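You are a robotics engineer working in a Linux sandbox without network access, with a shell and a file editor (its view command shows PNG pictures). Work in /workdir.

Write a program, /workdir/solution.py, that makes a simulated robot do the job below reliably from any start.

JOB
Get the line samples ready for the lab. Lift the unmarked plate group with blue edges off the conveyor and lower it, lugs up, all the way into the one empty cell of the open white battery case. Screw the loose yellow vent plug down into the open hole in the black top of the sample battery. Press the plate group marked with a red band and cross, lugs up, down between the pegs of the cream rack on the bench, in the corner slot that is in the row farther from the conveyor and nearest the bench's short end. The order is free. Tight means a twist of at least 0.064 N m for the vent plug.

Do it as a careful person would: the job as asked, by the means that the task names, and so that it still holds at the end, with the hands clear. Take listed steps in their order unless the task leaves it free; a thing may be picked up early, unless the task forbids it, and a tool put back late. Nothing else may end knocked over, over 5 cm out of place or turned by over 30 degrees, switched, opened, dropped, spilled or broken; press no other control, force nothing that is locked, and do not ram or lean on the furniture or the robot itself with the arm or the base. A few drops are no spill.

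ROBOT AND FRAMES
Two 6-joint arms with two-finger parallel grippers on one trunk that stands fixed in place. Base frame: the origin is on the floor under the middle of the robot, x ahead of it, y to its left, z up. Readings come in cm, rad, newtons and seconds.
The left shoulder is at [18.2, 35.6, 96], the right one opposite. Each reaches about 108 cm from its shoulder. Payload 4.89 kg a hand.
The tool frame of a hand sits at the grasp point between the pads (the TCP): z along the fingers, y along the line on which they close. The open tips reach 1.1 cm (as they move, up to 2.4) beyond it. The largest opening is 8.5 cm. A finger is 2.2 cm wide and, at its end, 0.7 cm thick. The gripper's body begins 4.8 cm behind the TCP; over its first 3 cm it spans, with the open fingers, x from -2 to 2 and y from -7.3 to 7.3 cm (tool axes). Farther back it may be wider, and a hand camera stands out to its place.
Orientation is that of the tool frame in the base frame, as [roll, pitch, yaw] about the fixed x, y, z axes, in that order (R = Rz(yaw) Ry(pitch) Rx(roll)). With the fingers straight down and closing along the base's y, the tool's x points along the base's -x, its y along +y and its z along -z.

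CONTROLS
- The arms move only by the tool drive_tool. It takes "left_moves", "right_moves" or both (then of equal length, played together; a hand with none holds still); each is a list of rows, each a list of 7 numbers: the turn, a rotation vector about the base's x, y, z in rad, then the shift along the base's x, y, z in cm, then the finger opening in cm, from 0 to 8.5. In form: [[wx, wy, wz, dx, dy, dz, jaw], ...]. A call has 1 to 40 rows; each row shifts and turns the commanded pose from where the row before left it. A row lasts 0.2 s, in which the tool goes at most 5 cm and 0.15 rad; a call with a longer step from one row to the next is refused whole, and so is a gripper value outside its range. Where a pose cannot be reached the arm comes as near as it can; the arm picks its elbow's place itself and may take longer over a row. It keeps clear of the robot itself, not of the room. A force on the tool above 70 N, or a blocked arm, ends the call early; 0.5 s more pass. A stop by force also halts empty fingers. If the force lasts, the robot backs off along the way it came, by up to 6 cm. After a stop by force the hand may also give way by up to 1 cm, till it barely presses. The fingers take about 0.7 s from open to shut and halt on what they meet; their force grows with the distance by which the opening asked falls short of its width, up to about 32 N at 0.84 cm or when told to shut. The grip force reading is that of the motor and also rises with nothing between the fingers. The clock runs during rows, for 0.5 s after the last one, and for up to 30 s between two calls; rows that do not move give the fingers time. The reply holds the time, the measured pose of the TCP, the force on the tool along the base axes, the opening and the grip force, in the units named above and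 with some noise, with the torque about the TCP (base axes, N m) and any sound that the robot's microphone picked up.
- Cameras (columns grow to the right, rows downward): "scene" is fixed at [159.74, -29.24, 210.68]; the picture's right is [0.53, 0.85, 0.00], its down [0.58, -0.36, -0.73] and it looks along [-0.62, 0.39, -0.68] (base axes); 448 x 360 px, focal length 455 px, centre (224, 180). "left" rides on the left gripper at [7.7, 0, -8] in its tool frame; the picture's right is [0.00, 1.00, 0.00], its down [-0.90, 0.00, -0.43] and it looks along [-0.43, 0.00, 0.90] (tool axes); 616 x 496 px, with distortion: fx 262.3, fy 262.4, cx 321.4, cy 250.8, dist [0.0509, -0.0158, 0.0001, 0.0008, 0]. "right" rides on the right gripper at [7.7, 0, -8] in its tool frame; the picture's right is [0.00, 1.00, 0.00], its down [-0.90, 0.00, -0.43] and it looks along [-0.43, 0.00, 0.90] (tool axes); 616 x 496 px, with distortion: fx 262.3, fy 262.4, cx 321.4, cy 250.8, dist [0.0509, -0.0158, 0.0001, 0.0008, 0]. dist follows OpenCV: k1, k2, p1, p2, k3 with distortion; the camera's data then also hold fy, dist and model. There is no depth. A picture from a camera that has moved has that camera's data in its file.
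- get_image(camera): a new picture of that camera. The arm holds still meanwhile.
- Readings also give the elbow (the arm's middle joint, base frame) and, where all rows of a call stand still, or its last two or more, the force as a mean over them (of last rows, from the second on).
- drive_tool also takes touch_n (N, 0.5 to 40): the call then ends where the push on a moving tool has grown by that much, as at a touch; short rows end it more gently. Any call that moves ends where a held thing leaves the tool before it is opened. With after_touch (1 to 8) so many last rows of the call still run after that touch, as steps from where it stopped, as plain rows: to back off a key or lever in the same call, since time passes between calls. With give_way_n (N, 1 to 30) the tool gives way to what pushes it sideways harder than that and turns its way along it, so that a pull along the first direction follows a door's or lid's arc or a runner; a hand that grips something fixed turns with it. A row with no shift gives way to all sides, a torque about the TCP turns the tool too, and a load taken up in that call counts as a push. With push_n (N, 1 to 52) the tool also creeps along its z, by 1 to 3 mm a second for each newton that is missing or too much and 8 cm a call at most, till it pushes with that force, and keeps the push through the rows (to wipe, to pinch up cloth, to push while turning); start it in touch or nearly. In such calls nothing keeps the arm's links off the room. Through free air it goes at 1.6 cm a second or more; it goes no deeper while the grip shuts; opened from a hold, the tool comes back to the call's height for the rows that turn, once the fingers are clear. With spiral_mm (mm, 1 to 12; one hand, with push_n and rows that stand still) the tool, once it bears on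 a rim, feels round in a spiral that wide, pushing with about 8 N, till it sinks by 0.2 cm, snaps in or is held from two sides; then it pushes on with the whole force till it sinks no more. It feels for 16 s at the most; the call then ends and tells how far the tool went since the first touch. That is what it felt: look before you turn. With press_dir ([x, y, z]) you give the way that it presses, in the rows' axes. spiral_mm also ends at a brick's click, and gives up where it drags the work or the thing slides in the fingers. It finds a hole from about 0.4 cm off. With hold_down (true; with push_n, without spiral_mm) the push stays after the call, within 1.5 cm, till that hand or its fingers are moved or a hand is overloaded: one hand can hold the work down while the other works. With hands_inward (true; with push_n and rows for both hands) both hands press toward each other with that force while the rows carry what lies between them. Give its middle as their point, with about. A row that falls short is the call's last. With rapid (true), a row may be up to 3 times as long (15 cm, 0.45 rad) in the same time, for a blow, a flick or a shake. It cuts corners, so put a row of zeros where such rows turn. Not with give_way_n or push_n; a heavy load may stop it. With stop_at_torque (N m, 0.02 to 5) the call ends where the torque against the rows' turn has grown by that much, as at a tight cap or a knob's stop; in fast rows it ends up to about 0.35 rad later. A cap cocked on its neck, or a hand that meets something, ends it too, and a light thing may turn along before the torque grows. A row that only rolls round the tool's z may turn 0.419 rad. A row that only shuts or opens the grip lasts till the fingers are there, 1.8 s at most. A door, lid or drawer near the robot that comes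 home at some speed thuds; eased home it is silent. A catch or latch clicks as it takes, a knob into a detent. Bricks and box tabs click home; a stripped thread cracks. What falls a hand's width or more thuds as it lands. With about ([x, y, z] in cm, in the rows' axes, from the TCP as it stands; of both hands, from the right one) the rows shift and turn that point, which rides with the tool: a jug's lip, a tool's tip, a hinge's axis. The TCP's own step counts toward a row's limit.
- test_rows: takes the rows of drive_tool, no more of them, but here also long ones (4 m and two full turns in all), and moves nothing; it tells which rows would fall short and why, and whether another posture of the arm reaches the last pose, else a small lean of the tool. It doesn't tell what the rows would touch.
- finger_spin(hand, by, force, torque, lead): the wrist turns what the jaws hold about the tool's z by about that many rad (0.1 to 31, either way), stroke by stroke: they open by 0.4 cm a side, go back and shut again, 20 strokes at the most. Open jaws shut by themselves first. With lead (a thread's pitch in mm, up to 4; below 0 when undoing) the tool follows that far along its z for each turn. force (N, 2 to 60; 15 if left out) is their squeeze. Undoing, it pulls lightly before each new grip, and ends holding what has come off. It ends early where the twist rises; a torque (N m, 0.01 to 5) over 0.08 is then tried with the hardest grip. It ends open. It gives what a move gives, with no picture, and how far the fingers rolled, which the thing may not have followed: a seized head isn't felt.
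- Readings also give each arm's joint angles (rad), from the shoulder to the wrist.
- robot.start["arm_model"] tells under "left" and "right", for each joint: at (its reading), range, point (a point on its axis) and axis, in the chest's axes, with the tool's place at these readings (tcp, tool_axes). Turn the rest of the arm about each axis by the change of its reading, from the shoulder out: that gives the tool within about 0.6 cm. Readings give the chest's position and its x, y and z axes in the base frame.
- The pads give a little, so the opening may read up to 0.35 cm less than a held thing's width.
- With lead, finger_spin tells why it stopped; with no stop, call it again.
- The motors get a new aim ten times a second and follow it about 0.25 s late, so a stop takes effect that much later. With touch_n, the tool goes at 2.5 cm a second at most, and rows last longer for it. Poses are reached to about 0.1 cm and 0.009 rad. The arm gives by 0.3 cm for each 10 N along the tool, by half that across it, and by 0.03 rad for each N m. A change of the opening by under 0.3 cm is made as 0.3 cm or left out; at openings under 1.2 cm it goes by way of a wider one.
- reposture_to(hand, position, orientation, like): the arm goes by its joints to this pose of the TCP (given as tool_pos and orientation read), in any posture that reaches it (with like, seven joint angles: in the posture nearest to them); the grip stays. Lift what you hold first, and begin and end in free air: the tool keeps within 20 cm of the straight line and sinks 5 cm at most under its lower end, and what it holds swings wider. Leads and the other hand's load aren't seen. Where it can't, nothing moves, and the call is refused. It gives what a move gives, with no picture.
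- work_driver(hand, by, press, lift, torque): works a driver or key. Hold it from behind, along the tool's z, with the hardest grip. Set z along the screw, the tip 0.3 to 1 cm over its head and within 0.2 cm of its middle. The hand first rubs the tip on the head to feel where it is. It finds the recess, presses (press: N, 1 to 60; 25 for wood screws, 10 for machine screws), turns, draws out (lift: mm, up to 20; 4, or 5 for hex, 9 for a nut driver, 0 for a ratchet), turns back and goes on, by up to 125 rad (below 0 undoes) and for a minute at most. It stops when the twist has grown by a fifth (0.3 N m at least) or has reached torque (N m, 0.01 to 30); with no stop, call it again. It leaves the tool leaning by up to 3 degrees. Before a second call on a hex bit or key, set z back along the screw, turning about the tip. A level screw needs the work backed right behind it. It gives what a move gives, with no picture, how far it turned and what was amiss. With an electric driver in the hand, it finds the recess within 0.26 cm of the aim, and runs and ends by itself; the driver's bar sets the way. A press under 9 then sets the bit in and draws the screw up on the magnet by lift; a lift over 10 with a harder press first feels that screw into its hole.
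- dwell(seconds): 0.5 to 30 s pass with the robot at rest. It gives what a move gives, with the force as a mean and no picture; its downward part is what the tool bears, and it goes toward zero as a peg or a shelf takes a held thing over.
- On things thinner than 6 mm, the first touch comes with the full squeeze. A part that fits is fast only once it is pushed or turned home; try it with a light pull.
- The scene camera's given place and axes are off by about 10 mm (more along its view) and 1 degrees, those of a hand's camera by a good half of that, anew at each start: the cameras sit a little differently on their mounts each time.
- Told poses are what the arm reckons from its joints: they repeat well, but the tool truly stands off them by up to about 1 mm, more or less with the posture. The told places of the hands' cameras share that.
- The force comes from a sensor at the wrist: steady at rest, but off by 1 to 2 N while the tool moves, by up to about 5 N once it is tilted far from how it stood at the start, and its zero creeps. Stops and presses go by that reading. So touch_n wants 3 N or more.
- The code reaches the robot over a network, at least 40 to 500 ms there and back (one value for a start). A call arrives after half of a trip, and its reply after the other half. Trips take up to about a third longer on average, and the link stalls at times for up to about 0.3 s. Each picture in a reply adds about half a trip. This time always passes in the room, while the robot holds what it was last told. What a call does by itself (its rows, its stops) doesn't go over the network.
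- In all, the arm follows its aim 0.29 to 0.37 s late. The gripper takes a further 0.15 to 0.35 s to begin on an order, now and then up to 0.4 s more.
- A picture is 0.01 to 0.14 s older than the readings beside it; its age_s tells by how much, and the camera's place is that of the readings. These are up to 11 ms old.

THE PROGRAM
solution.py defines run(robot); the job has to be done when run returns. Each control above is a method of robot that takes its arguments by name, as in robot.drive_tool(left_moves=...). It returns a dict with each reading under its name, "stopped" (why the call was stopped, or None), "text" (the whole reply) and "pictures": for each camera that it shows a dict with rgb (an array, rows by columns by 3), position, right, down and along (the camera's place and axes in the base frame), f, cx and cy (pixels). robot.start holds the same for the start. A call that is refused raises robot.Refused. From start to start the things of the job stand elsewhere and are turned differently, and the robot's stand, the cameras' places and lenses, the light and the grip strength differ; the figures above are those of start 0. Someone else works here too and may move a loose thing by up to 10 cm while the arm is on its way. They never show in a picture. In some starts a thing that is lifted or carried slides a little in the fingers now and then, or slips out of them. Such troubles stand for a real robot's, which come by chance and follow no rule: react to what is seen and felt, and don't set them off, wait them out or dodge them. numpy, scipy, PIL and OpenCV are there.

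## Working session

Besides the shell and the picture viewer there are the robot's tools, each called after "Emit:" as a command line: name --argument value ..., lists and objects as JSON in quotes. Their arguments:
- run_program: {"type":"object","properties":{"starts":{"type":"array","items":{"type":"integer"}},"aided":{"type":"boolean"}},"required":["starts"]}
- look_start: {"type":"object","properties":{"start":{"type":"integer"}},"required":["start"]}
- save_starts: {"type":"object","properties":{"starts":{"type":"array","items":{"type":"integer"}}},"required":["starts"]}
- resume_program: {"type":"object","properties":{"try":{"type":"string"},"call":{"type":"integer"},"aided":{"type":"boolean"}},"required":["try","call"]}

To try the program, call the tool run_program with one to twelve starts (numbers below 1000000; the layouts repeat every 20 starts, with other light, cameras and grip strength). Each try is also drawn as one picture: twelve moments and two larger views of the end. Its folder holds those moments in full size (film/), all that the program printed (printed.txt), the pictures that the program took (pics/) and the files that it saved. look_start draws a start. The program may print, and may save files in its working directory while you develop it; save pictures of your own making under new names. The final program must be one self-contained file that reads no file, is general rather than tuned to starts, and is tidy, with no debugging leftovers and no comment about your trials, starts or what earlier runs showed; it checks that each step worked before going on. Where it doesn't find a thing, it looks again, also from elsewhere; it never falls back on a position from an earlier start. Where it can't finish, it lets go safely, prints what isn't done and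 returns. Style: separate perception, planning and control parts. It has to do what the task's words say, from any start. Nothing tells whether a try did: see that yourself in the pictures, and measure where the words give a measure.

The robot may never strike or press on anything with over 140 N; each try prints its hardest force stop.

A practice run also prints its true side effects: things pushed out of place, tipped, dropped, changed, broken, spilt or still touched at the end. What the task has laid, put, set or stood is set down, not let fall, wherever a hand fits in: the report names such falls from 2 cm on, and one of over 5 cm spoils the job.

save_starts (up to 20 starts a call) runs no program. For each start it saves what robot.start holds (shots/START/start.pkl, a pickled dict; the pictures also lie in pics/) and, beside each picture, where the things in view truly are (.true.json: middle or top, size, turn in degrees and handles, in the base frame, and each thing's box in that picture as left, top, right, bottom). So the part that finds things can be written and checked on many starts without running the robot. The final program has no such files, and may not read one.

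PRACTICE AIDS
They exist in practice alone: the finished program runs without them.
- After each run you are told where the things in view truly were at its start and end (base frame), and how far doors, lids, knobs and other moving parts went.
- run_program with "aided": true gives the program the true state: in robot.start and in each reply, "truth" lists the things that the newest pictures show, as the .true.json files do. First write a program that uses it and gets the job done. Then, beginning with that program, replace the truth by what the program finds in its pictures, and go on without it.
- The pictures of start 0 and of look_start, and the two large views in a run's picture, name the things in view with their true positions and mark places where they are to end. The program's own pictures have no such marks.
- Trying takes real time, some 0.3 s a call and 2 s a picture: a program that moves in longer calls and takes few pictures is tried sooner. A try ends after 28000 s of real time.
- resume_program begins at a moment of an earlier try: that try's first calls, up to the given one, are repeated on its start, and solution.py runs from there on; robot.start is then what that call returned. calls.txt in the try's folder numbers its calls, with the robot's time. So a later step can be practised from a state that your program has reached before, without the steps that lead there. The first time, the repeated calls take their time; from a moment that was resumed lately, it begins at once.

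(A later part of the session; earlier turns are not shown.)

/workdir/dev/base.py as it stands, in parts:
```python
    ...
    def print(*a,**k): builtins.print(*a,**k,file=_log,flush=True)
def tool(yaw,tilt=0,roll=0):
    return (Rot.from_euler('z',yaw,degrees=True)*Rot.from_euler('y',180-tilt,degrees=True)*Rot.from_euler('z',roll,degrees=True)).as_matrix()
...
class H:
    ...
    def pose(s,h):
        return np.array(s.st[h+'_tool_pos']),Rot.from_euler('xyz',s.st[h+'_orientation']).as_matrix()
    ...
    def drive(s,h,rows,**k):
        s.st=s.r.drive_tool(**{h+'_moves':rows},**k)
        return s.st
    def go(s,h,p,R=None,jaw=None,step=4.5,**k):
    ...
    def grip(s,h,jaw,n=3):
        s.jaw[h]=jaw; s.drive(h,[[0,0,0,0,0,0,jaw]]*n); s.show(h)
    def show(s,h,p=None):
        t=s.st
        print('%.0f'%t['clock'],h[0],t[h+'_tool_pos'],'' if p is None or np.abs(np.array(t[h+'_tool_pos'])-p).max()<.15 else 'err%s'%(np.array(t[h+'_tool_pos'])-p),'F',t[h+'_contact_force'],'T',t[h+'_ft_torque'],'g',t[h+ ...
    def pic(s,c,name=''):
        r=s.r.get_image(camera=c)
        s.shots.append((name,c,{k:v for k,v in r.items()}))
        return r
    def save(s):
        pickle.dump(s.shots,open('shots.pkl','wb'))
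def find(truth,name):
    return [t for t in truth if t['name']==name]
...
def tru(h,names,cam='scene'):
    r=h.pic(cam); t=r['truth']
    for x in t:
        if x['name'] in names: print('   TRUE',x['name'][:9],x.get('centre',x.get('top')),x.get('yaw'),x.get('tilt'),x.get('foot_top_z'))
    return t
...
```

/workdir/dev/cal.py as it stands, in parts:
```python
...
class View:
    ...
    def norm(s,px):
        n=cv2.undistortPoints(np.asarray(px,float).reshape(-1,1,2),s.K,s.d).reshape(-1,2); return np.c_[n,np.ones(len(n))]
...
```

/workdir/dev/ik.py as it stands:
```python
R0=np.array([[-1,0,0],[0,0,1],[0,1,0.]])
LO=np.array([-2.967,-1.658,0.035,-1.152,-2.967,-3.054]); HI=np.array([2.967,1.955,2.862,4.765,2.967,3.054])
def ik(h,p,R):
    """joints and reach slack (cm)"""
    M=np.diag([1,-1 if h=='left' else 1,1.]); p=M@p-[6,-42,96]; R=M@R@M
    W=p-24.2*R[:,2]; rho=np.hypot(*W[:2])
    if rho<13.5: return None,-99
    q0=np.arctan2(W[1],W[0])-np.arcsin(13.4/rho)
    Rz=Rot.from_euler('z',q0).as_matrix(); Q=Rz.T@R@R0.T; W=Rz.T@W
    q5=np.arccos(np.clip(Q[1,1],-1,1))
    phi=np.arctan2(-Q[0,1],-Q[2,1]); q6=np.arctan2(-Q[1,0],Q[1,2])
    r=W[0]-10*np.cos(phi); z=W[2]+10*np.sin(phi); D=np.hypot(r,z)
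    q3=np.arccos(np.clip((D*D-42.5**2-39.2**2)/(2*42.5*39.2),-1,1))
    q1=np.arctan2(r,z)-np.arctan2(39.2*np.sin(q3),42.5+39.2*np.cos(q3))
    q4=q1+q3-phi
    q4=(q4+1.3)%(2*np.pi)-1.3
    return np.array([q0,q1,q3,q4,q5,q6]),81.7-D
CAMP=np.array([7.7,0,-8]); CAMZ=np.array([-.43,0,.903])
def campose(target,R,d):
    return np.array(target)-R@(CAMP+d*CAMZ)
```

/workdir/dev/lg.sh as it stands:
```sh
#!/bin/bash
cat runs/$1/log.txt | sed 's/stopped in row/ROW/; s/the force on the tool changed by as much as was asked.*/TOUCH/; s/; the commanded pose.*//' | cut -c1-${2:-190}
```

```bash
cd /workdir; cat > dev/e7.py <<'E'
def run(robot):
    h=H(robot); N=['red-crossed plate group']; r='right'; tr=robot.start['truth']
    red=np.array(find(tr,N[0])[0]['centre'])*[1,1,0]; slot=np.array(find(tr,'fourth rack slot')[0]['top'])*[1,1,0]
    b=find(tr,'dry sample battery')[0]; a=np.radians(b['yaw']); bx=np.array([np.cos(a),np.sin(a),0]); by=np.array([-np.sin(a),np.cos(a),0])
    hole=np.array(b['centre'])*[1,1,0]-2.27*bx-11.33*by; print('hole',hole)
    plug=slot-16.55*U+11.45*V
    R=tool(45,20); p=red-.3*U+102*Z
    h.go(r,p-8*R[:,2]+3*Z,R); h.go(r,p,R,step=2); h.grip(r,0,4); h.go(r,p+2*Z,step=1); h.go(r,p+21*Z,step=3)
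    h.go(r,slot-12*U+123*Z); q=slot-.3*U
    h.go(r,q+110*Z); tru(h,N,r)
    for z in (108,106,104.5,103.3,102.7,102.2): h.go(r,q+z*Z,step=.5,touch_n=30)
    tru(h,N,r); h.grip(r,6); h.go(r,q+112*Z-4*U); tru(h,N,r); h.go(r,q+116*Z-12*U)
    print('plug')
    def pl(c):
        t=h.pic(r)['truth']; t=min(find(t,'vent plug'),key=lambda x:np.linalg.norm(np.array(x['centre'])[:2]-c[:2])); print('   PLUG',t['centre'],t['yaw'],t['tilt'],t['foot_top_z'])
    t=20; R=tool(70,t); off=-2.39*R[:,2]+(1.1*np.sin(np.radians(t))+.15)*Z; p=plug+90*Z+off
    h.go(r,p+24*Z,R,jaw=5); h.go(r,p+4*Z); pl(plug); h.go(r,p,step=1,touch_n=6); h.grip(r,0,4); h.go(r,p+2*Z); pl(plug); h.go(r,p+23*Z)
    R=tool(10,t); off=-2.39*R[:,2]+(1.1*np.sin(np.radians(t))+.15)*Z; p=hole+107.4*Z+off
    h.go(r,p+3*Z,R); pl(hole); h.go(r,p+1.5*Z,R); h.go(r,p-.2*Z,R,step=.15,touch_n=4); pl(hole)
    for k in range(4):
        for j in range(2):
            p0,R0_=h.pose(r); ab=hole+108.5*Z-p0
            h.drive(r,[[0,0,-.1,0,0,0,0]]*6,about=list(ab),stop_at_torque=0.1); h.show(r); print(np.degrees(h.st['right_orientation']))
        pl(hole)
        h.grip(r,3.8,2); p0,R0_=h.pose(r); ab=hole+108.5*Z-p0
        h.drive(r,[[0,0,.12,0,0,0,3.8]]*10,about=list(ab)); h.grip(r,0,3)
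    h.save()
E
cat dev/base.py dev/ik.py dev/e7.py > solution.py
```

```text
(no output)
```

Emit:
run_program --starts '[1]' --aided true

```text
start 1: the program ran to its end; ended at 80 s after 56 calls; force stops 2, the hardest at 75 N; side effects: none; picture: runs/011_start1/film.png
truly, at the start (base frame, cm): plate group middle [107.5, 54.1, 99.5], turned 45.0 degrees; dry sample battery middle [70.9, -23.1, 99.6], turned 89.0 degrees; red-crossed plate group middle [43.6, -1.7, 97.5], turned 45.0 degrees; fourth rack slot top [82.7, -1.4, 90.8], turned 45.0 degrees; vent plug middle [59.5, -25.1, 108.2], turned 89.0 degrees; vent plug middle [64.1, -25.2, 108.2], turned 89.0 degrees; vent plug middle [68.6, -25.3, 108.2], turned 89.0 degrees; vent plug middle [73.2, -25.4, 108.2], turned 89.0 degrees; vent plug middle [77.7, -25.5, 108.2], turned 89.0 degrees; vent plug middle [62.9, -5.0, 90.8], turned 45.0 degrees; white plate group middle [61.7, 6.6, 97.9], turned 135.0 degrees; white plate group middle [64.9, 9.8, 97.9], turned 135.0 degrees
truly, at the end (base frame, cm): plate group middle [107.5, 54.1, 99.5], turned 45.0 degrees; dry sample battery middle [70.9, -23.1, 99.6], turned 89.0 degrees; red-crossed plate group middle [82.7, -1.4, 98.3], turned 45.0 degrees; fourth rack slot top [82.7, -1.4, 90.8], turned 45.0 degrees; vent plug middle [77.7, -25.5, 108.2], turned 89.0 degrees; vent plug middle [73.2, -25.4, 108.2], turned 89.0 degrees; rubber stamp middle [107.2, -34.2, 93.9], turned 45.0 degrees; vent plug middle [62.9, -5.0, 90.8], turned 45.0 degrees; white plate group middle [61.7, 6.6, 97.9], turned 135.0 degrees; white plate group middle [64.9, 9.8, 97.9], turned 135.0 degrees; white plate group middle [68.1,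 13.0, 97.9], turned 135.0 degrees; empty battery case middle [69.7, 14.6, 98.0], turned 135.0 degrees
truly, parts that move: top bench drawer slides from 0 (shut) to 380 (open) mm: 0 at the start, 0 to 0 on the way, 0 at the end
```

```bash
cd /workdir; dev/lg.sh 011_start1 230 | tail -n +5
```

```text
7 r [43.37, -1.89, 104.01]  F [0.1, -0.2, -11.2] T [-0.04, 0.11, 0.02] g 3.8 24.2 
9 r [43.45, -1.92, 122.94]  F [0.2, -0.6, -12.5] T [0.07, 0.02, 0.04] g 3.8 23.8 
11 r [74.21, -9.84, 122.99]  F [-0.1, -0.3, -10.3] T [0.0, 0.12, 0.03] g 3.8 24.0 
13 r [82.46, -1.55, 109.96]  F [-0.1, -0.5, -9.9] T [-0.03, 0.12, -0.01] g 3.8 24.1 
   TRUE red-cross [82.7, -1.3, 105.4] 45.0 1 [97.8, 113.1]
14 r [82.52, -1.66, 108.0]  F [0.4, -0.5, -10.9] T [0.01, 0.13, 0.05] g 3.8 23.7 
16 r [82.49, -1.59, 105.95]  F [0.5, -0.4, -11.0] T [-0.01, 0.14, 0.05] g 3.8 24.0 
17 r [82.53, -1.63, 104.46]  F [0.7, -0.3, -10.6] T [-0.04, 0.19, 0.06] g 3.8 23.8 
18 r [82.5, -1.58, 103.23]  F [0.0, -0.2, -10.2] T [-0.05, 0.12, 0.02] g 3.8 23.6 
19 r [82.48, -1.62, 102.97] err[-0.01 -0.01  0.27] F [1.9, 0.2, -4.5] T [-0.14, 0.23, 0.04] g 3.8 23.8 
20 r [82.5, -1.63, 102.88] err[ 0.01 -0.02  0.68] F [2.3, 1.2, 3.6] T [-0.05, 0.17, 0.01] g 3.8 23.8 
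   TRUE red-cross [82.7, -1.4, 98.3] 45.0 0 [90.8, 105.9]
23 r [82.49, -1.67, 102.88]  F [0.3, -0.8, 1.3] T [0.07, 0.09, 0.04] g 5.96 0.1 
24 r [79.65, -4.48, 111.95]  F [1.1, -0.2, 1.2] T [-0.02, 0.18, 0.05] g 5.96 0.0 
   TRUE red-cross [82.7, -1.4, 98.3] 45.0 0 [90.8, 105.9]
25 r [74.02, -10.05, 116.0]  F [0.8, -0.4, 1.0] T [0.03, 0.15, 0.03] g 5.96 0.1 
plug
27 r [62.61, -5.78, 116.75]  F [1.4, 0.5, 0.8] T [-0.07, 0.19, 0.07] g 4.96 0.1 
28 r [62.66, -5.81, 102.14] err[ 0.04 -0.04  5.37] F [0.4, 1.8, 4.2] T [-0.45, 0.18, -0.04] g 4.96 0.2 ROW 5 (right hand): the force on the tool passed its limit at 70 N (the readings are from after the stop)
   PLUG [62.9, -5.0, 90.8] 45.0 0 [90.0, 91.6]
30 r [62.68, -5.86, 102.12] err[ 0.06 -0.09  9.35] F [0.8, -1.1, 2.0] T [0.01, 0.17, 0.03] g 4.96 0.1 ROW 2 (right hand): TOUCH
32 r [62.67, -5.85, 102.21]  F [-0.5, 0.8, 3.4] T [-0.33, 0.11, -0.08] g 0.0 19.6  stops so far: 1, the hardest at 70 N
33 r [62.78, -6.51, 100.95] err[ 0.16 -0.74  6.18] F [1.5, 3.0, 4.9] T [-0.69, 0.41, -0.07] g 0.0 0.1 ROW 2 (right hand): the force on the tool passed its limit at 75 N (the readings are from after the stop)
   PLUG [62.9, -5.0, 90.8] 45.0 0 [90.0, 91.6]
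34 r [62.63, -5.72, 115.92]  F [0.9, 0.3, 0.0] T [-0.05, 0.1, 0.03] g 0.0 0.1  stops so far: 2, the hardest at 75 N
36 r [81.44, -25.65, 113.41] err[0.06 0.06 0.24] F [0.6, -0.6, 1.9] T [0.04, 0.19, 0.04] g 0.0 0.0  stops so far: 2, the hardest at 75 N
   PLUG [77.7, -25.5, 108.2] 89.0 0 [107.4, 109.0]
37 r [81.46, -25.66, 111.93] err[0.08 0.05 0.26] F [-0.3, -0.9, 1.6] T [0.12, 0.04, 0.06] g 0.0 0.1  stops so far: 2, the hardest at 75 N
40 r [81.42, -25.66, 110.5] err[0.04 0.05 0.53] F [-0.3, -0.7, 1.5] T [0.09, 0.05, 0.02] g 0.0 0.0 ROW 12 (right hand): TOUCH
   PLUG [77.7, -25.5, 108.2] 89.0 0 [107.4, 109.0]
42 r [81.5, -25.17, 110.52]  F [-0.1, -1.0, 0.8] T [0.14, 0.01, 0.03] g 0.0 0.2  stops so far: 2, the hardest at 75 N
[-180.02   21.08  155.62]
44 r [81.78, -24.85, 110.52]  F [-1.2, -0.8, 1.8] T [0.19, -0.05, 0.05] g 0.0 0.0  stops so far: 2, the hardest at 75 N
[179.62  21.31 120.89]
   PLUG [77.7, -25.5, 108.2] 89.0 0 [107.4, 109.0]
46 r [81.86, -24.89, 110.53]  F [-0.3, -1.6, 0.2] T [0.19, -0.04, 0.05] g 3.8 0.1  stops so far: 2, the hardest at 75 N
51 r [81.43, -25.62, 110.53]  F [0.4, -0.5, 1.2] T [0.08, 0.12, 0.02] g 0.0 18.9  stops so far: 2, the hardest at 75 N
52 r [81.5, -25.2, 110.54]  F [0.2, -1.3, 1.8] T [0.18, 0.11, 0.04] g 0.0 19.0  stops so far: 2, the hardest at 75 N
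[179.68  21.2  155.5 ]
54 r [81.86, -24.81, 110.52]  F [0.2, -0.7, 1.2] T [0.14, 0.04, 0.0] g 0.0 19.0  stops so far: 2, the hardest at 75 N
[179.79  21.2  121.3 ]
   PLUG [77.7, -25.5, 108.2] 89.0 0 [107.4, 109.0]
56 r [81.82, -24.85, 110.52]  F [-0.7, -1.2, 0.5] T [0.15, -0.08, 0.04] g 3.8 0.0  stops so far: 2, the hardest at 75 N
61 r [81.43, -25.65, 110.53]  F [0.4, -0.9, 1.4] T [0.08, 0.12, 0.05] g 0.0 19.5  stops so far: 2, the hardest at 75 N
62 r [81.52, -25.22, 110.52]  F [-0.1, -1.3, 0.9] T [0.17, 0.03, 0.05] g 0.0 19.3  stops so far: 2, the hardest at 75 N
[179.74  21.2  155.5 ]
64 r [81.81, -24.82, 110.51]  F [-0.7, -0.5, 2.0] T [0.08, 0.0, 0.02] g 0.0 19.6  stops so far: 2, the hardest at 75 N
[179.74  21.2  121.07]
   PLUG [77.7, -25.5, 108.2] 89.0 0 [107.4, 109.0]
66 r [81.89, -24.89, 110.51]  F [-0.4, -0.9, 0.2] T [0.09, -0.06, 0.04] g 3.8 0.1  stops so far: 2, the hardest at 75 N
70 r [81.4, -25.61, 110.54]  F [0.1, -0.5, 1.4] T [0.04, 0.08, 0.02] g 0.0 19.7  stops so far: 2, the hardest at 75 N
72 r [81.53, -25.14, 110.53]  F [-0.1, -0.5, 1.4] T [0.07, 0.03, 0.0] g 0.0 19.6  stops so far: 2, the hardest at 75 N
[179.51  21.2  155.44]
74 r [81.89, -24.84, 110.53]  F [-0.1, -0.9, 0.4] T [0.12, 0.01, 0.02] g 0.0 19.7  stops so far: 2, the hardest at 75 N
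[179.91  21.2  121.24]
   PLUG [77.7, -25.5, 108.2] 89.0 0 [107.4, 109.0]
76 r [81.89, -24.86, 110.53]  F [0.0, -1.0, 0.0] T [0.11, 0.01, 0.02] g 3.8 0.1  stops so far: 2, the hardest at 75 N
80 r [81.39, -25.61, 110.55]  F [0.0, -1.2, 0.5] T [0.16, 0.04, 0.06] g 0.0 18.9  stops so far: 2, the hardest at 75 N
```

```bash
cd /workdir; ls; ls dev runs; cat dev/base.py; cat dev/ik.py
```

```text
dev
pics
runs
shots
solution.py
start0
summ.py
v
dev:
base.py
cal.py
e1.py
e2.py
e3.py
e4.py
e5.py
e6.py
e7.py
ik.py
kin.py
lg.sh
mont.py
ortho.py
t1.py
t2.py
t3.py
t4.py
t5.py

runs:
002_start0
003_start8
004_start16
005_start0
005_start1
006_start12
006_start15
006_start5
007_start16
008_start12
009_start12
010_start18
010_start32
011_start1
import pickle, time
import numpy as np
from scipy.spatial.transform import Rotation as Rot
np.set_printoptions(precision=2,suppress=True,linewidth=200)
_log=open("log.txt","w") if __name__!="__main__" else None
if _log:
    import builtins
    def print(*a,**k): builtins.print(*a,**k,file=_log,flush=True)
def tool(yaw,tilt=0,roll=0):
    return (Rot.from_euler('z',yaw,degrees=True)*Rot.from_euler('y',180-tilt,degrees=True)*Rot.from_euler('z',roll,degrees=True)).as_matrix()
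U=np.array([1,1,0])/2**.5; V=np.array([-1,1,0])/2**.5; Z=np.array([0,0,1.])
class H:
    def __init__(s,robot):
        s.r=robot; s.st=robot.start; s.jaw={'left':8.5,'right':8.5}; s.shots=[]; s.cmd={k:s.pose(k) for k in s.jaw}
    def pose(s,h):
        return np.array(s.st[h+'_tool_pos']),Rot.from_euler('xyz',s.st[h+'_orientation']).as_matrix()
    def rows(s,h,p,R,jaw,step=4.5):
        p0,R0=s.cmd[h]
        if R is None: R=R0
        w=Rot.from_matrix(R@R0.T).as_rotvec(); d=np.array(p)-p0
        n=int(max(1,np.ceil(np.linalg.norm(d)/step),np.ceil(np.linalg.norm(w)/0.14)))
        return [[*map(float,w/n),*map(float,d/n),jaw]]*n
    def drive(s,h,rows,**k):
        s.st=s.r.drive_tool(**{h+'_moves':rows},**k)
        return s.st
    def go(s,h,p,R=None,jaw=None,step=4.5,**k):
        if jaw is not None: s.jaw[h]=jaw
        if R is None: R=s.cmd[h][1]
        rows=s.rows(h,p,R,s.jaw[h],step)
        for i in range(0,len(rows),40):
            s.drive(h,rows[i:i+40],**k)
            if s.st['stopped']: break
        s.cmd[h]=s.pose(h) if s.st['stopped'] else (np.array(p,float),R)
        s.show(h,p)
        return s.st
    def grip(s,h,jaw,n=3):
        s.jaw[h]=jaw; s.drive(h,[[0,0,0,0,0,0,jaw]]*n); s.show(h)
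    def show(s,h,p=None):
        t=s.st
        print('%.0f'%t['clock'],h[0],t[h+'_tool_pos'],'' if p is None or np.abs(np.array(t[h+'_tool_pos'])-p).max()<.15 else 'err%s'%(np.array(t[h+'_tool_pos'])-p),'F',t[h+'_contact_force'],'T',t[h+'_ft_torque'],'g',t[h+'_finger_gap'],t[h+'_gripper_force'],t['stopped'] or '',*[l for l in t['text'].split('\n') if not l.startswith(('left','right','clock','chest','stopped'))])
    def pic(s,c,name=''):
        r=s.r.get_image(camera=c)
        s.shots.append((name,c,{k:v for k,v in r.items()}))
        return r
    def save(s):
        pickle.dump(s.shots,open('shots.pkl','wb'))
def find(truth,name):
    return [t for t in truth if t['name']==name]
def ext(g): return 1.1+np.sqrt(5.75**2-(g/2-0.55)**2)-4.4
def tru(h,names,cam='scene'):
    r=h.pic(cam); t=r['truth']
    for x in t:
        if x['name'] in names: print('   TRUE',x['name'][:9],x.get('centre',x.get('top')),x.get('yaw'),x.get('tilt'),x.get('foot_top_z'))
    return t
def dwell(h,hand,s=1):
    h.st=h.r.dwell(seconds=s); h.show(hand)
R0=np.array([[-1,0,0],[0,0,1],[0,1,0.]])
LO=np.array([-2.967,-1.658,0.035,-1.152,-2.967,-3.054]); HI=np.array([2.967,1.955,2.862,4.765,2.967,3.054])
def ik(h,p,R):
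    """joints and reach slack (cm)"""
    M=np.diag([1,-1 if h=='left' else 1,1.]); p=M@p-[6,-42,96]; R=M@R@M
    W=p-24.2*R[:,2]; rho=np.hypot(*W[:2])
    if rho<13.5: return None,-99
    q0=np.arctan2(W[1],W[0])-np.arcsin(13.4/rho)
    Rz=Rot.from_euler('z',q0).as_matrix(); Q=Rz.T@R@R0.T; W=Rz.T@W
    q5=np.arccos(np.clip(Q[1,1],-1,1))
    phi=np.arctan2(-Q[0,1],-Q[2,1]); q6=np.arctan2(-Q[1,0],Q[1,2])
    r=W[0]-10*np.cos(phi); z=W[2]+10*np.sin(phi); D=np.hypot(r,z)
    q3=np.arccos(np.clip((D*D-42.5**2-39.2**2)/(2*42.5*39.2),-1,1))
    q1=np.arctan2(r,z)-np.arctan2(39.2*np.sin(q3),42.5+39.2*np.cos(q3))
    q4=q1+q3-phi
    q4=(q4+1.3)%(2*np.pi)-1.3
    return np.array([q0,q1,q3,q4,q5,q6]),81.7-D
CAMP=np.array([7.7,0,-8]); CAMZ=np.array([-.43,0,.903])
def campose(target,R,d):
    return np.array(target)-R@(CAMP+d*CAMZ)
```

```bash
cd /workdir; cat dev/e6.py; cat dev/e7.py; cat dev/e4.py; cat dev/cal.py; cat dev/ortho.py; cat dev/mont.py; cat dev/lg.sh; cat summ.py
```

```text
def run(robot):
    h=H(robot); N=['plate group']; l='left'; r='right'
    tr=robot.start['truth']
    g=np.array(find(tr,N[0])[0]['centre'])*[1,1,0]
    h.go(r,[38,-35,128],tool(0,0))
    h.go(l,[55,30,128],tool(0,0)); tr=h.pic(l)['truth']
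    case=np.array(find(tr,'empty battery case')[0]['centre'])*[1,1,0]; cell=case+2.265*U; print(cell)
    R=tool(45,55); p=g-5.5*U+104.4*Z
    h.go(l,g-30*U+122*Z,R); h.go(l,p-7*R[:,2],R); h.pic(l); h.go(l,p,R,step=2); h.grip(l,0,4)
    h.go(l,p+.8*Z,step=.4); tru(h,N,l); h.go(l,p+.8*Z-6.5*U,step=1); tru(h,N,l); h.go(l,p-6.5*U,step=.4); h.grip(l,8.5)
    h.go(l,p-6.5*U-3*R[:,2]+2*Z); tr=tru(h,N,l); g=np.array(find(tr,N[0])[0]['centre'])*[1,1,0]
    R=tool(45,50); p=g-.7*U+105.15*Z; print(ik(l,p,R))
    h.go(l,p-4*R[:,2],R); h.go(l,p,R,step=2); h.grip(l,0,4)
    h.go(l,p+1.5*Z,step=.5); tru(h,N,l)
    for dz,du in ((2.5,2),(4,6),(9,12),(17,19)):
        h.go(l,p+dz*Z-du*U,step=1.5); tru(h,N,l)
        if h.st['left_contact_force'][2]>-7: h.save(); return
    R=tool(-45,50); D=-V; q=cell-.7*D
    h.go(l,q+121.5*Z,R,step=3); tru(h,N); h.pic(l)
    if h.st['left_contact_force'][2]>-7: h.save(); return
    h.go(l,q+117*Z,R,step=.5,touch_n=5); h.go(l,q+108.9*Z,R,step=1,touch_n=8); tr=tru(h,N,l)
    if h.st['stopped']: h.save(); return
    gg=find(tr,N[0])[0]; c=np.array(gg['centre']); top=gg['foot_top_z'][1]
    for t in (10,15,20,25,30):
        R2=tool(45,t); tip=c*[1,1,0]+4.35*D+(top-1.55+1.1*np.sin(np.radians(t)))*Z; p2=tip-2.45*R2[:,2]
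        sl=min(ik(r,p2,R2)[1],ik(r,p2-4*R2[:,2],R2)[1]); print(t,sl)
        if sl>1: break
    h.go(r,p2-12*R2[:,2]+8*D-4*U,R2,jaw=3.2); h.pic(r); h.pic('scene')
    print(robot.test_rows(right_moves=h.rows(r,p2-4*R2[:,2],R2,3.2))['text'])
    h.go(r,p2-4*R2[:,2],R2,step=2); h.pic(r); h.go(r,p2,R2,step=1,touch_n=6); h.pic(r); h.pic('scene'); h.grip(r,0,4); h.show(l)
    h.grip(l,5.5); h.show(r); pl,Rl=h.cmd[l]; h.go(l,pl-8*Rl[:,2]); tru(h,N,r)
    h.go(r,p2-6*Z,step=.4,touch_n=8); dwell(h,r); tru(h,N,r); h.grip(r,2.2); tru(h,N,r); h.go(r,p2+2*Z,step=1); tru(h,N,r)
    h.save()
def run(robot):
    h=H(robot); N=['red-crossed plate group']; r='right'; tr=robot.start['truth']
    red=np.array(find(tr,N[0])[0]['centre'])*[1,1,0]; slot=np.array(find(tr,'fourth rack slot')[0]['top'])*[1,1,0]
    b=find(tr,'dry sample battery')[0]; a=np.radians(b['yaw']); bx=np.array([np.cos(a),np.sin(a),0]); by=np.array([-np.sin(a),np.cos(a),0])
    hole=np.array(b['centre'])*[1,1,0]-2.27*bx-11.33*by; print('hole',hole)
    plug=slot-16.55*U+11.45*V
    R=tool(45,20); p=red-.3*U+102*Z
    h.go(r,p-8*R[:,2]+3*Z,R); h.go(r,p,R,step=2); h.grip(r,0,4); h.go(r,p+2*Z,step=1); h.go(r,p+21*Z,step=3)
    h.go(r,slot-12*U+123*Z); q=slot-.3*U
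    h.go(r,q+110*Z); tru(h,N,r)
    for z in (108,106,104.5,103.3,102.7,102.2): h.go(r,q+z*Z,step=.5,touch_n=30)
    tru(h,N,r); h.grip(r,6); h.go(r,q+112*Z-4*U); tru(h,N,r); h.go(r,q+116*Z-12*U)
    print('plug')
    def pl(c):
        t=h.pic(r)['truth']; t=min(find(t,'vent plug'),key=lambda x:np.linalg.norm(np.array(x['centre'])[:2]-c[:2])); print('   PLUG',t['centre'],t['yaw'],t['tilt'],t['foot_top_z'])
    t=20; R=tool(70,t); off=-2.39*R[:,2]+(1.1*np.sin(np.radians(t))+.15)*Z; p=plug+90*Z+off
    h.go(r,p+24*Z,R,jaw=5); h.go(r,p+4*Z); pl(plug); h.go(r,p,step=1,touch_n=6); h.grip(r,0,4); h.go(r,p+2*Z); pl(plug); h.go(r,p+23*Z)
    R=tool(10,t); off=-2.39*R[:,2]+(1.1*np.sin(np.radians(t))+.15)*Z; p=hole+107.4*Z+off
    h.go(r,p+3*Z,R); pl(hole); h.go(r,p+1.5*Z,R); h.go(r,p-.2*Z,R,step=.15,touch_n=4); pl(hole)
    for k in range(4):
        for j in range(2):
            p0,R0_=h.pose(r); ab=hole+108.5*Z-p0
            h.drive(r,[[0,0,-.1,0,0,0,0]]*6,about=list(ab),stop_at_torque=0.1); h.show(r); print(np.degrees(h.st['right_orientation']))
        pl(hole)
        h.grip(r,3.8,2); p0,R0_=h.pose(r); ab=hole+108.5*Z-p0
        h.drive(r,[[0,0,.12,0,0,0,3.8]]*10,about=list(ab)); h.grip(r,0,3)
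    h.save()
def run(robot):
    h=H(robot)
    def shot(hand,p,R,name):
        q,sl=ik(hand,np.array(p,float),R); print(name,q,'%.1f'%sl)
        h.go(hand,p,R); h.pic(hand,name)
    p,_=h.pose('left'); h.go('left',[40,50,130],tool(0,0))
    shot('right',[50,-20,130],tool(0,0),'r0')
    shot('right',[48,-12,126],tool(60,-20),'r1')
    shot('right',[62,-8,122],tool(45,0),'r2')
    shot('right',[72,-25,122],tool(0,10),'r3')
    shot('right',[66,-32,124],tool(-60,15),'r4')
    shot('right',[55,-18,122],tool(-70,-15),'r5')
    h.go('right',[40,-40,130],tool(0,0))
    shot('left',[55,28,128],tool(0,0),'l0')
    shot('left',[62,22,122],tool(-60,-10),'l1')
    shot('left',[55,15,124],tool(-110,-15),'l2')
    shot('left',[68,30,122],tool(-20,10),'l3')
    shot('left',[66,36,122],tool(50,0),'l4')
    shot('left',[84,48,120],tool(30,30),'l5')
    h.save()
import numpy as np, cv2, pickle, time, itertools
from scipy.spatial.transform import Rotation as Rot
from scipy.optimize import least_squares
np.set_printoptions(precision=3,suppress=True,linewidth=200)
class View:
    def __init__(s,p,off=0.5):
        s.rgb=np.asarray(p['rgb']); s.R0=Rot.from_matrix(np.array([p['right'],p['down'],p['along']]).T).as_matrix(); s.C0=np.array(p['position'],float)
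        s.K=np.array([[p['f'],0,p['cx']-off],[0,p.get('fy',p['f']),p['cy']-off],[0,0,1]]); s.d=np.array(p.get('dist',[0]*5),float); s.set(np.zeros(6))
    def set(s,m): s.R=s.R0@Rot.from_rotvec(m[:3]).as_matrix(); s.C=s.C0+s.R0@m[3:6]
    def norm(s,px):
        n=cv2.undistortPoints(np.asarray(px,float).reshape(-1,1,2),s.K,s.d).reshape(-1,2); return np.c_[n,np.ones(len(n))]
    def rays(s,px): return s.norm(px)@s.R.T
    def proj(s,P):
        q=(np.asarray(P,float)-s.C)@s.R; x=q[...,:2]/q[...,2:]; r2=(x**2).sum(-1,keepdims=True); k1,k2,p1,p2,k3=s.d
        a,b=x[...,:1],x[...,1:]
        x=x*(1+r2*(k1+r2*(k2+r2*k3)))+np.concatenate([2*p1*a*b+p2*(r2+2*a*a),p1*(r2+2*b*b)+2*p2*a*b],-1)
        return x*[s.K[0,0],s.K[1,1]]+s.K[:2,2]
    def onz(s,px,z):
        r=s.rays(px); return s.C+r*((z-s.C[2])/r[:,2])[:,None]
MASK=np.full((496,616),255,np.uint8)
for poly in ([(0,415),(60,395),(110,375),(150,360),(195,300),(232,300),(232,380),(205,430),(205,445),(430,435),(425,380),(408,300),(445,300),(490,360),(540,385),(616,400),(616,496),(0,496)],):
    cv2.fillPoly(MASK,[np.array(poly)],0)
MASK=cv2.erode(MASK,np.ones((25,25),np.uint8))
def feats(v):
    g=cv2.cvtColor(v.rgb,cv2.COLOR_RGB2GRAY); g=cv2.createCLAHE(2.0,(4,4)).apply(g)
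    k,d=cv2.SIFT_create(contrastThreshold=0.015,enable_precise_upscale=True).detectAndCompute(g,MASK)
    d=np.sqrt(d/d.sum(1,keepdims=True))
    v.px=np.array([x.pt for x in k]); v.sz=np.array([x.size for x in k]); v.des=d; v.n=v.norm(v.px)
def epi(a,b,na,nb):
    ra=na@a.R.T; rb=nb@b.R.T; t=b.C-a.C
    ea=np.cross(rb,t)@a.R; eb=np.cross(t,ra)@b.R
    return (eb*nb).sum(1)/np.sqrt((ea[:,:2]**2).sum(1)+(eb[:,:2]**2).sum(1))*262
def match(a,b):
    D=a.des@b.des.T; j=D.argmax(1); i=np.arange(len(j)); best=D[i,j]; mutual=D.argmax(0)[j]==i
    D[i,j]=0; sec=D.max(1)
    ok=mutual&(np.sqrt(2-2*best.clip(max=1))<0.8*np.sqrt(2-2*sec.clip(max=1)))
    i,j=i[ok],j[ok]; ok=np.abs(epi(a,b,a.n[i],b.n[j]))<15
    return i[ok],j[ok]
def calib(vs,verbose=True):
    for v in vs: feats(v); v.set(np.zeros(6))
    prs=[(a,b,*match(a,b)) for a,b in itertools.combinations(vs,2)]
    if verbose: print([len(v.px) for v in vs],[len(p[2]) for p in prs])
    def res(m):
        for v in vs: v.set(m)
        return np.concatenate([epi(a,b,a.n[i],b.n[j])/np.sqrt(1+((a.sz[i]+b.sz[j])/12)**2) for a,b,i,j in prs]+[0.3*m/[.01,.01,.01,.5,.5,.5]])
    m=np.zeros(6)
    for sc in (3,1,0.3):
        r=least_squares(res,m,loss='cauchy',f_scale=sc,x_scale=[.01]*3+[.5]*3); m=r.x
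    e=res(m); cov=np.linalg.inv(r.jac.T@r.jac)*0.3**2
    if verbose: print('m deg',np.degrees(m[:3]),'cm',m[3:],'med',np.median(np.abs(e)).round(2),'inl',(np.abs(e)<.7).sum(),'sd',np.degrees(np.sqrt(np.diag(cov))[:3]),np.sqrt(np.diag(cov))[3:])
    return m
def load(run):
    return pickle.load(open(f'runs/{run}/shots.pkl','rb'))
def tri(vs,pxs):
    A=np.zeros((3,3));b=np.zeros(3)
    for v,p in zip(vs,pxs):
        r=v.rays([p])[0]; r/=np.linalg.norm(r); M=np.eye(3)-np.outer(r,r); A+=M; b+=M@v.C
    return np.linalg.solve(A,b)
if __name__=='__main__':
  for run in ('006_start5','006_start12','006_start15','003_start8'):
    S=load(run)
    for hand in ('right','left'):
        vs=[View(r['pictures'][c]) for n,c,r in S if c==hand]; t=time.time()
        m=calib(vs); print(run,hand,time.time()-t)
        calib(vs[:4],False); print('   first4',np.degrees(calib(vs[:4],False)[:3]-m[:3]),(calib(vs[:4],False)-m)[3:])
        for v in vs: v.set(m)
        # check on plugs
        pl={tuple(x['centre']) for n,c,r in S for x in r['truth'] if x['name']=='vent plug'}
        errs=[]
        for p in sorted(pl):
            vv=[];pp=[]
            for v in vs:
                x=v.rgb.astype(int); y=((np.minimum(x[...,0],x[...,1])-x[...,2])>60).astype(np.uint8)
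                if ((np.array(p)-v.C)@v.R[:,2])<3: continue
                u=v.proj(np.array(p)).round().astype(int)
                if not(15<u[0]<600 and 15<u[1]<480) or not MASK[u[1],u[0]]: continue
                n,lab,st,ce=cv2.connectedComponentsWithStats(y); k=lab[u[1],u[0]]
                if k and st[k,2:4].max()<1.35*262*3.1/np.linalg.norm(p-v.C): vv.append(v);pp.append(ce[k])
            if len(vv)>2: errs.append(tri(vv,pp)-p)
        print('   plug err',np.array(errs).round(2).tolist())
import sys; sys.path.insert(0,'dev')
from cal import *
U=np.array([1,1,0])/2**.5; V=np.array([-1,1,0])/2**.5; Z=np.array([0,0,1.])
def plane(v,O,A,B,ra,rb,res,grid=1,lab=True):
    a=np.arange(ra[0],ra[1],res); b=np.arange(rb[1],rb[0],-res)
    P=O+a[None,:,None]*A+b[:,None,None]*B
    uv=v.proj(P).astype(np.float32); uv[((P-v.C)@v.R[:,2])<0.35*np.linalg.norm(P-v.C,axis=-1)]=-100
    im=cv2.remap(v.rgb[:,:,::-1].copy(),uv[...,0],uv[...,1],cv2.INTER_CUBIC)
    if grid:
        for x in np.arange(np.ceil(ra[0]/grid)*grid,ra[1],grid):
            for y in np.arange(np.ceil(rb[0]/grid)*grid,rb[1],grid):
                cv2.circle(im,(int(round((x-ra[0])/res)),int(round((rb[1]-y)/res))),1 if (x%5 or y%5) else 2,(0,255,0) if (x%5 or y%5) else (0,0,255),-1)
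        for x in np.arange(np.ceil(ra[0]/5)*5,ra[1],5): cv2.putText(im,'%d'%x,(int((x-ra[0])/res),12),0,.4,(0,255,255),1)
        for y in np.arange(np.ceil(rb[0]/5)*5,rb[1],5): cv2.putText(im,'%d'%y,(0,int((rb[1]-y)/res)),0,.4,(0,255,255),1)
    return im
import sys,cv2,numpy as np
# usage: mont.py out cols scale files...
out,cols,sc=sys.argv[1],int(sys.argv[2]),float(sys.argv[3]); ims=[]
for f in sys.argv[4:]:
    crop=None
    if ':' in f: f,c=f.split(':'); crop=list(map(int,c.split(',')))
    im=cv2.imread(f)
    if crop: im=im[crop[1]:crop[3],crop[0]:crop[2]]
    im=cv2.resize(im,None,fx=sc,fy=sc,interpolation=cv2.INTER_CUBIC if sc>=1 else cv2.INTER_AREA)
    cv2.putText(im,f.split('/')[-1][:-4],(4,14),0,0.45,(0,255,0),1); ims.append(im)
H=max(i.shape[0] for i in ims);W=max(i.shape[1] for i in ims)
ims=[np.pad(i,((0,H-i.shape[0]),(0,W-i.shape[1]),(0,0))) for i in ims]
while len(ims)%cols: ims.append(ims[0]*0)
cv2.imwrite(out,np.vstack([np.hstack(ims[i:i+cols]) for i in range(0,len(ims),cols)]))
#!/bin/bash
cat runs/$1/log.txt | sed 's/stopped in row/ROW/; s/the force on the tool changed by as much as was asked.*/TOUCH/; s/; the commanded pose.*//' | cut -c1-${2:-190}
import json,pickle
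for s in range(20):
    d=pickle.load(open(f'shots/{s}/start.pkl','rb'))
    print('==',s,'L',d['left_tool_pos'],d['left_orientation'],'R',d['right_tool_pos'],d['right_orientation'],'scene',d['pictures']['scene']['position'],d['pictures']['scene']['along'],d['pictures']['scene']['f'],d['pictures']['left']['f'],d['pictures']['right']['f'])
    seen={}
    for c in ['scene','right','left']:
        for t in json.load(open(f'shots/{s}/pics/000_{c}.true.json'))['things']:
            k=(t['name'],tuple(t.get('centre',t.get('top'))))
            seen.setdefault(k,[t,[]])[1].append(c[0])
    for k in sorted(seen):
        t,cs=seen[k]
        print('   ',t['name'],k[1],t.get('size'),t.get('yaw'),t.get('tilt'), '' if 'size' in t else t)
```

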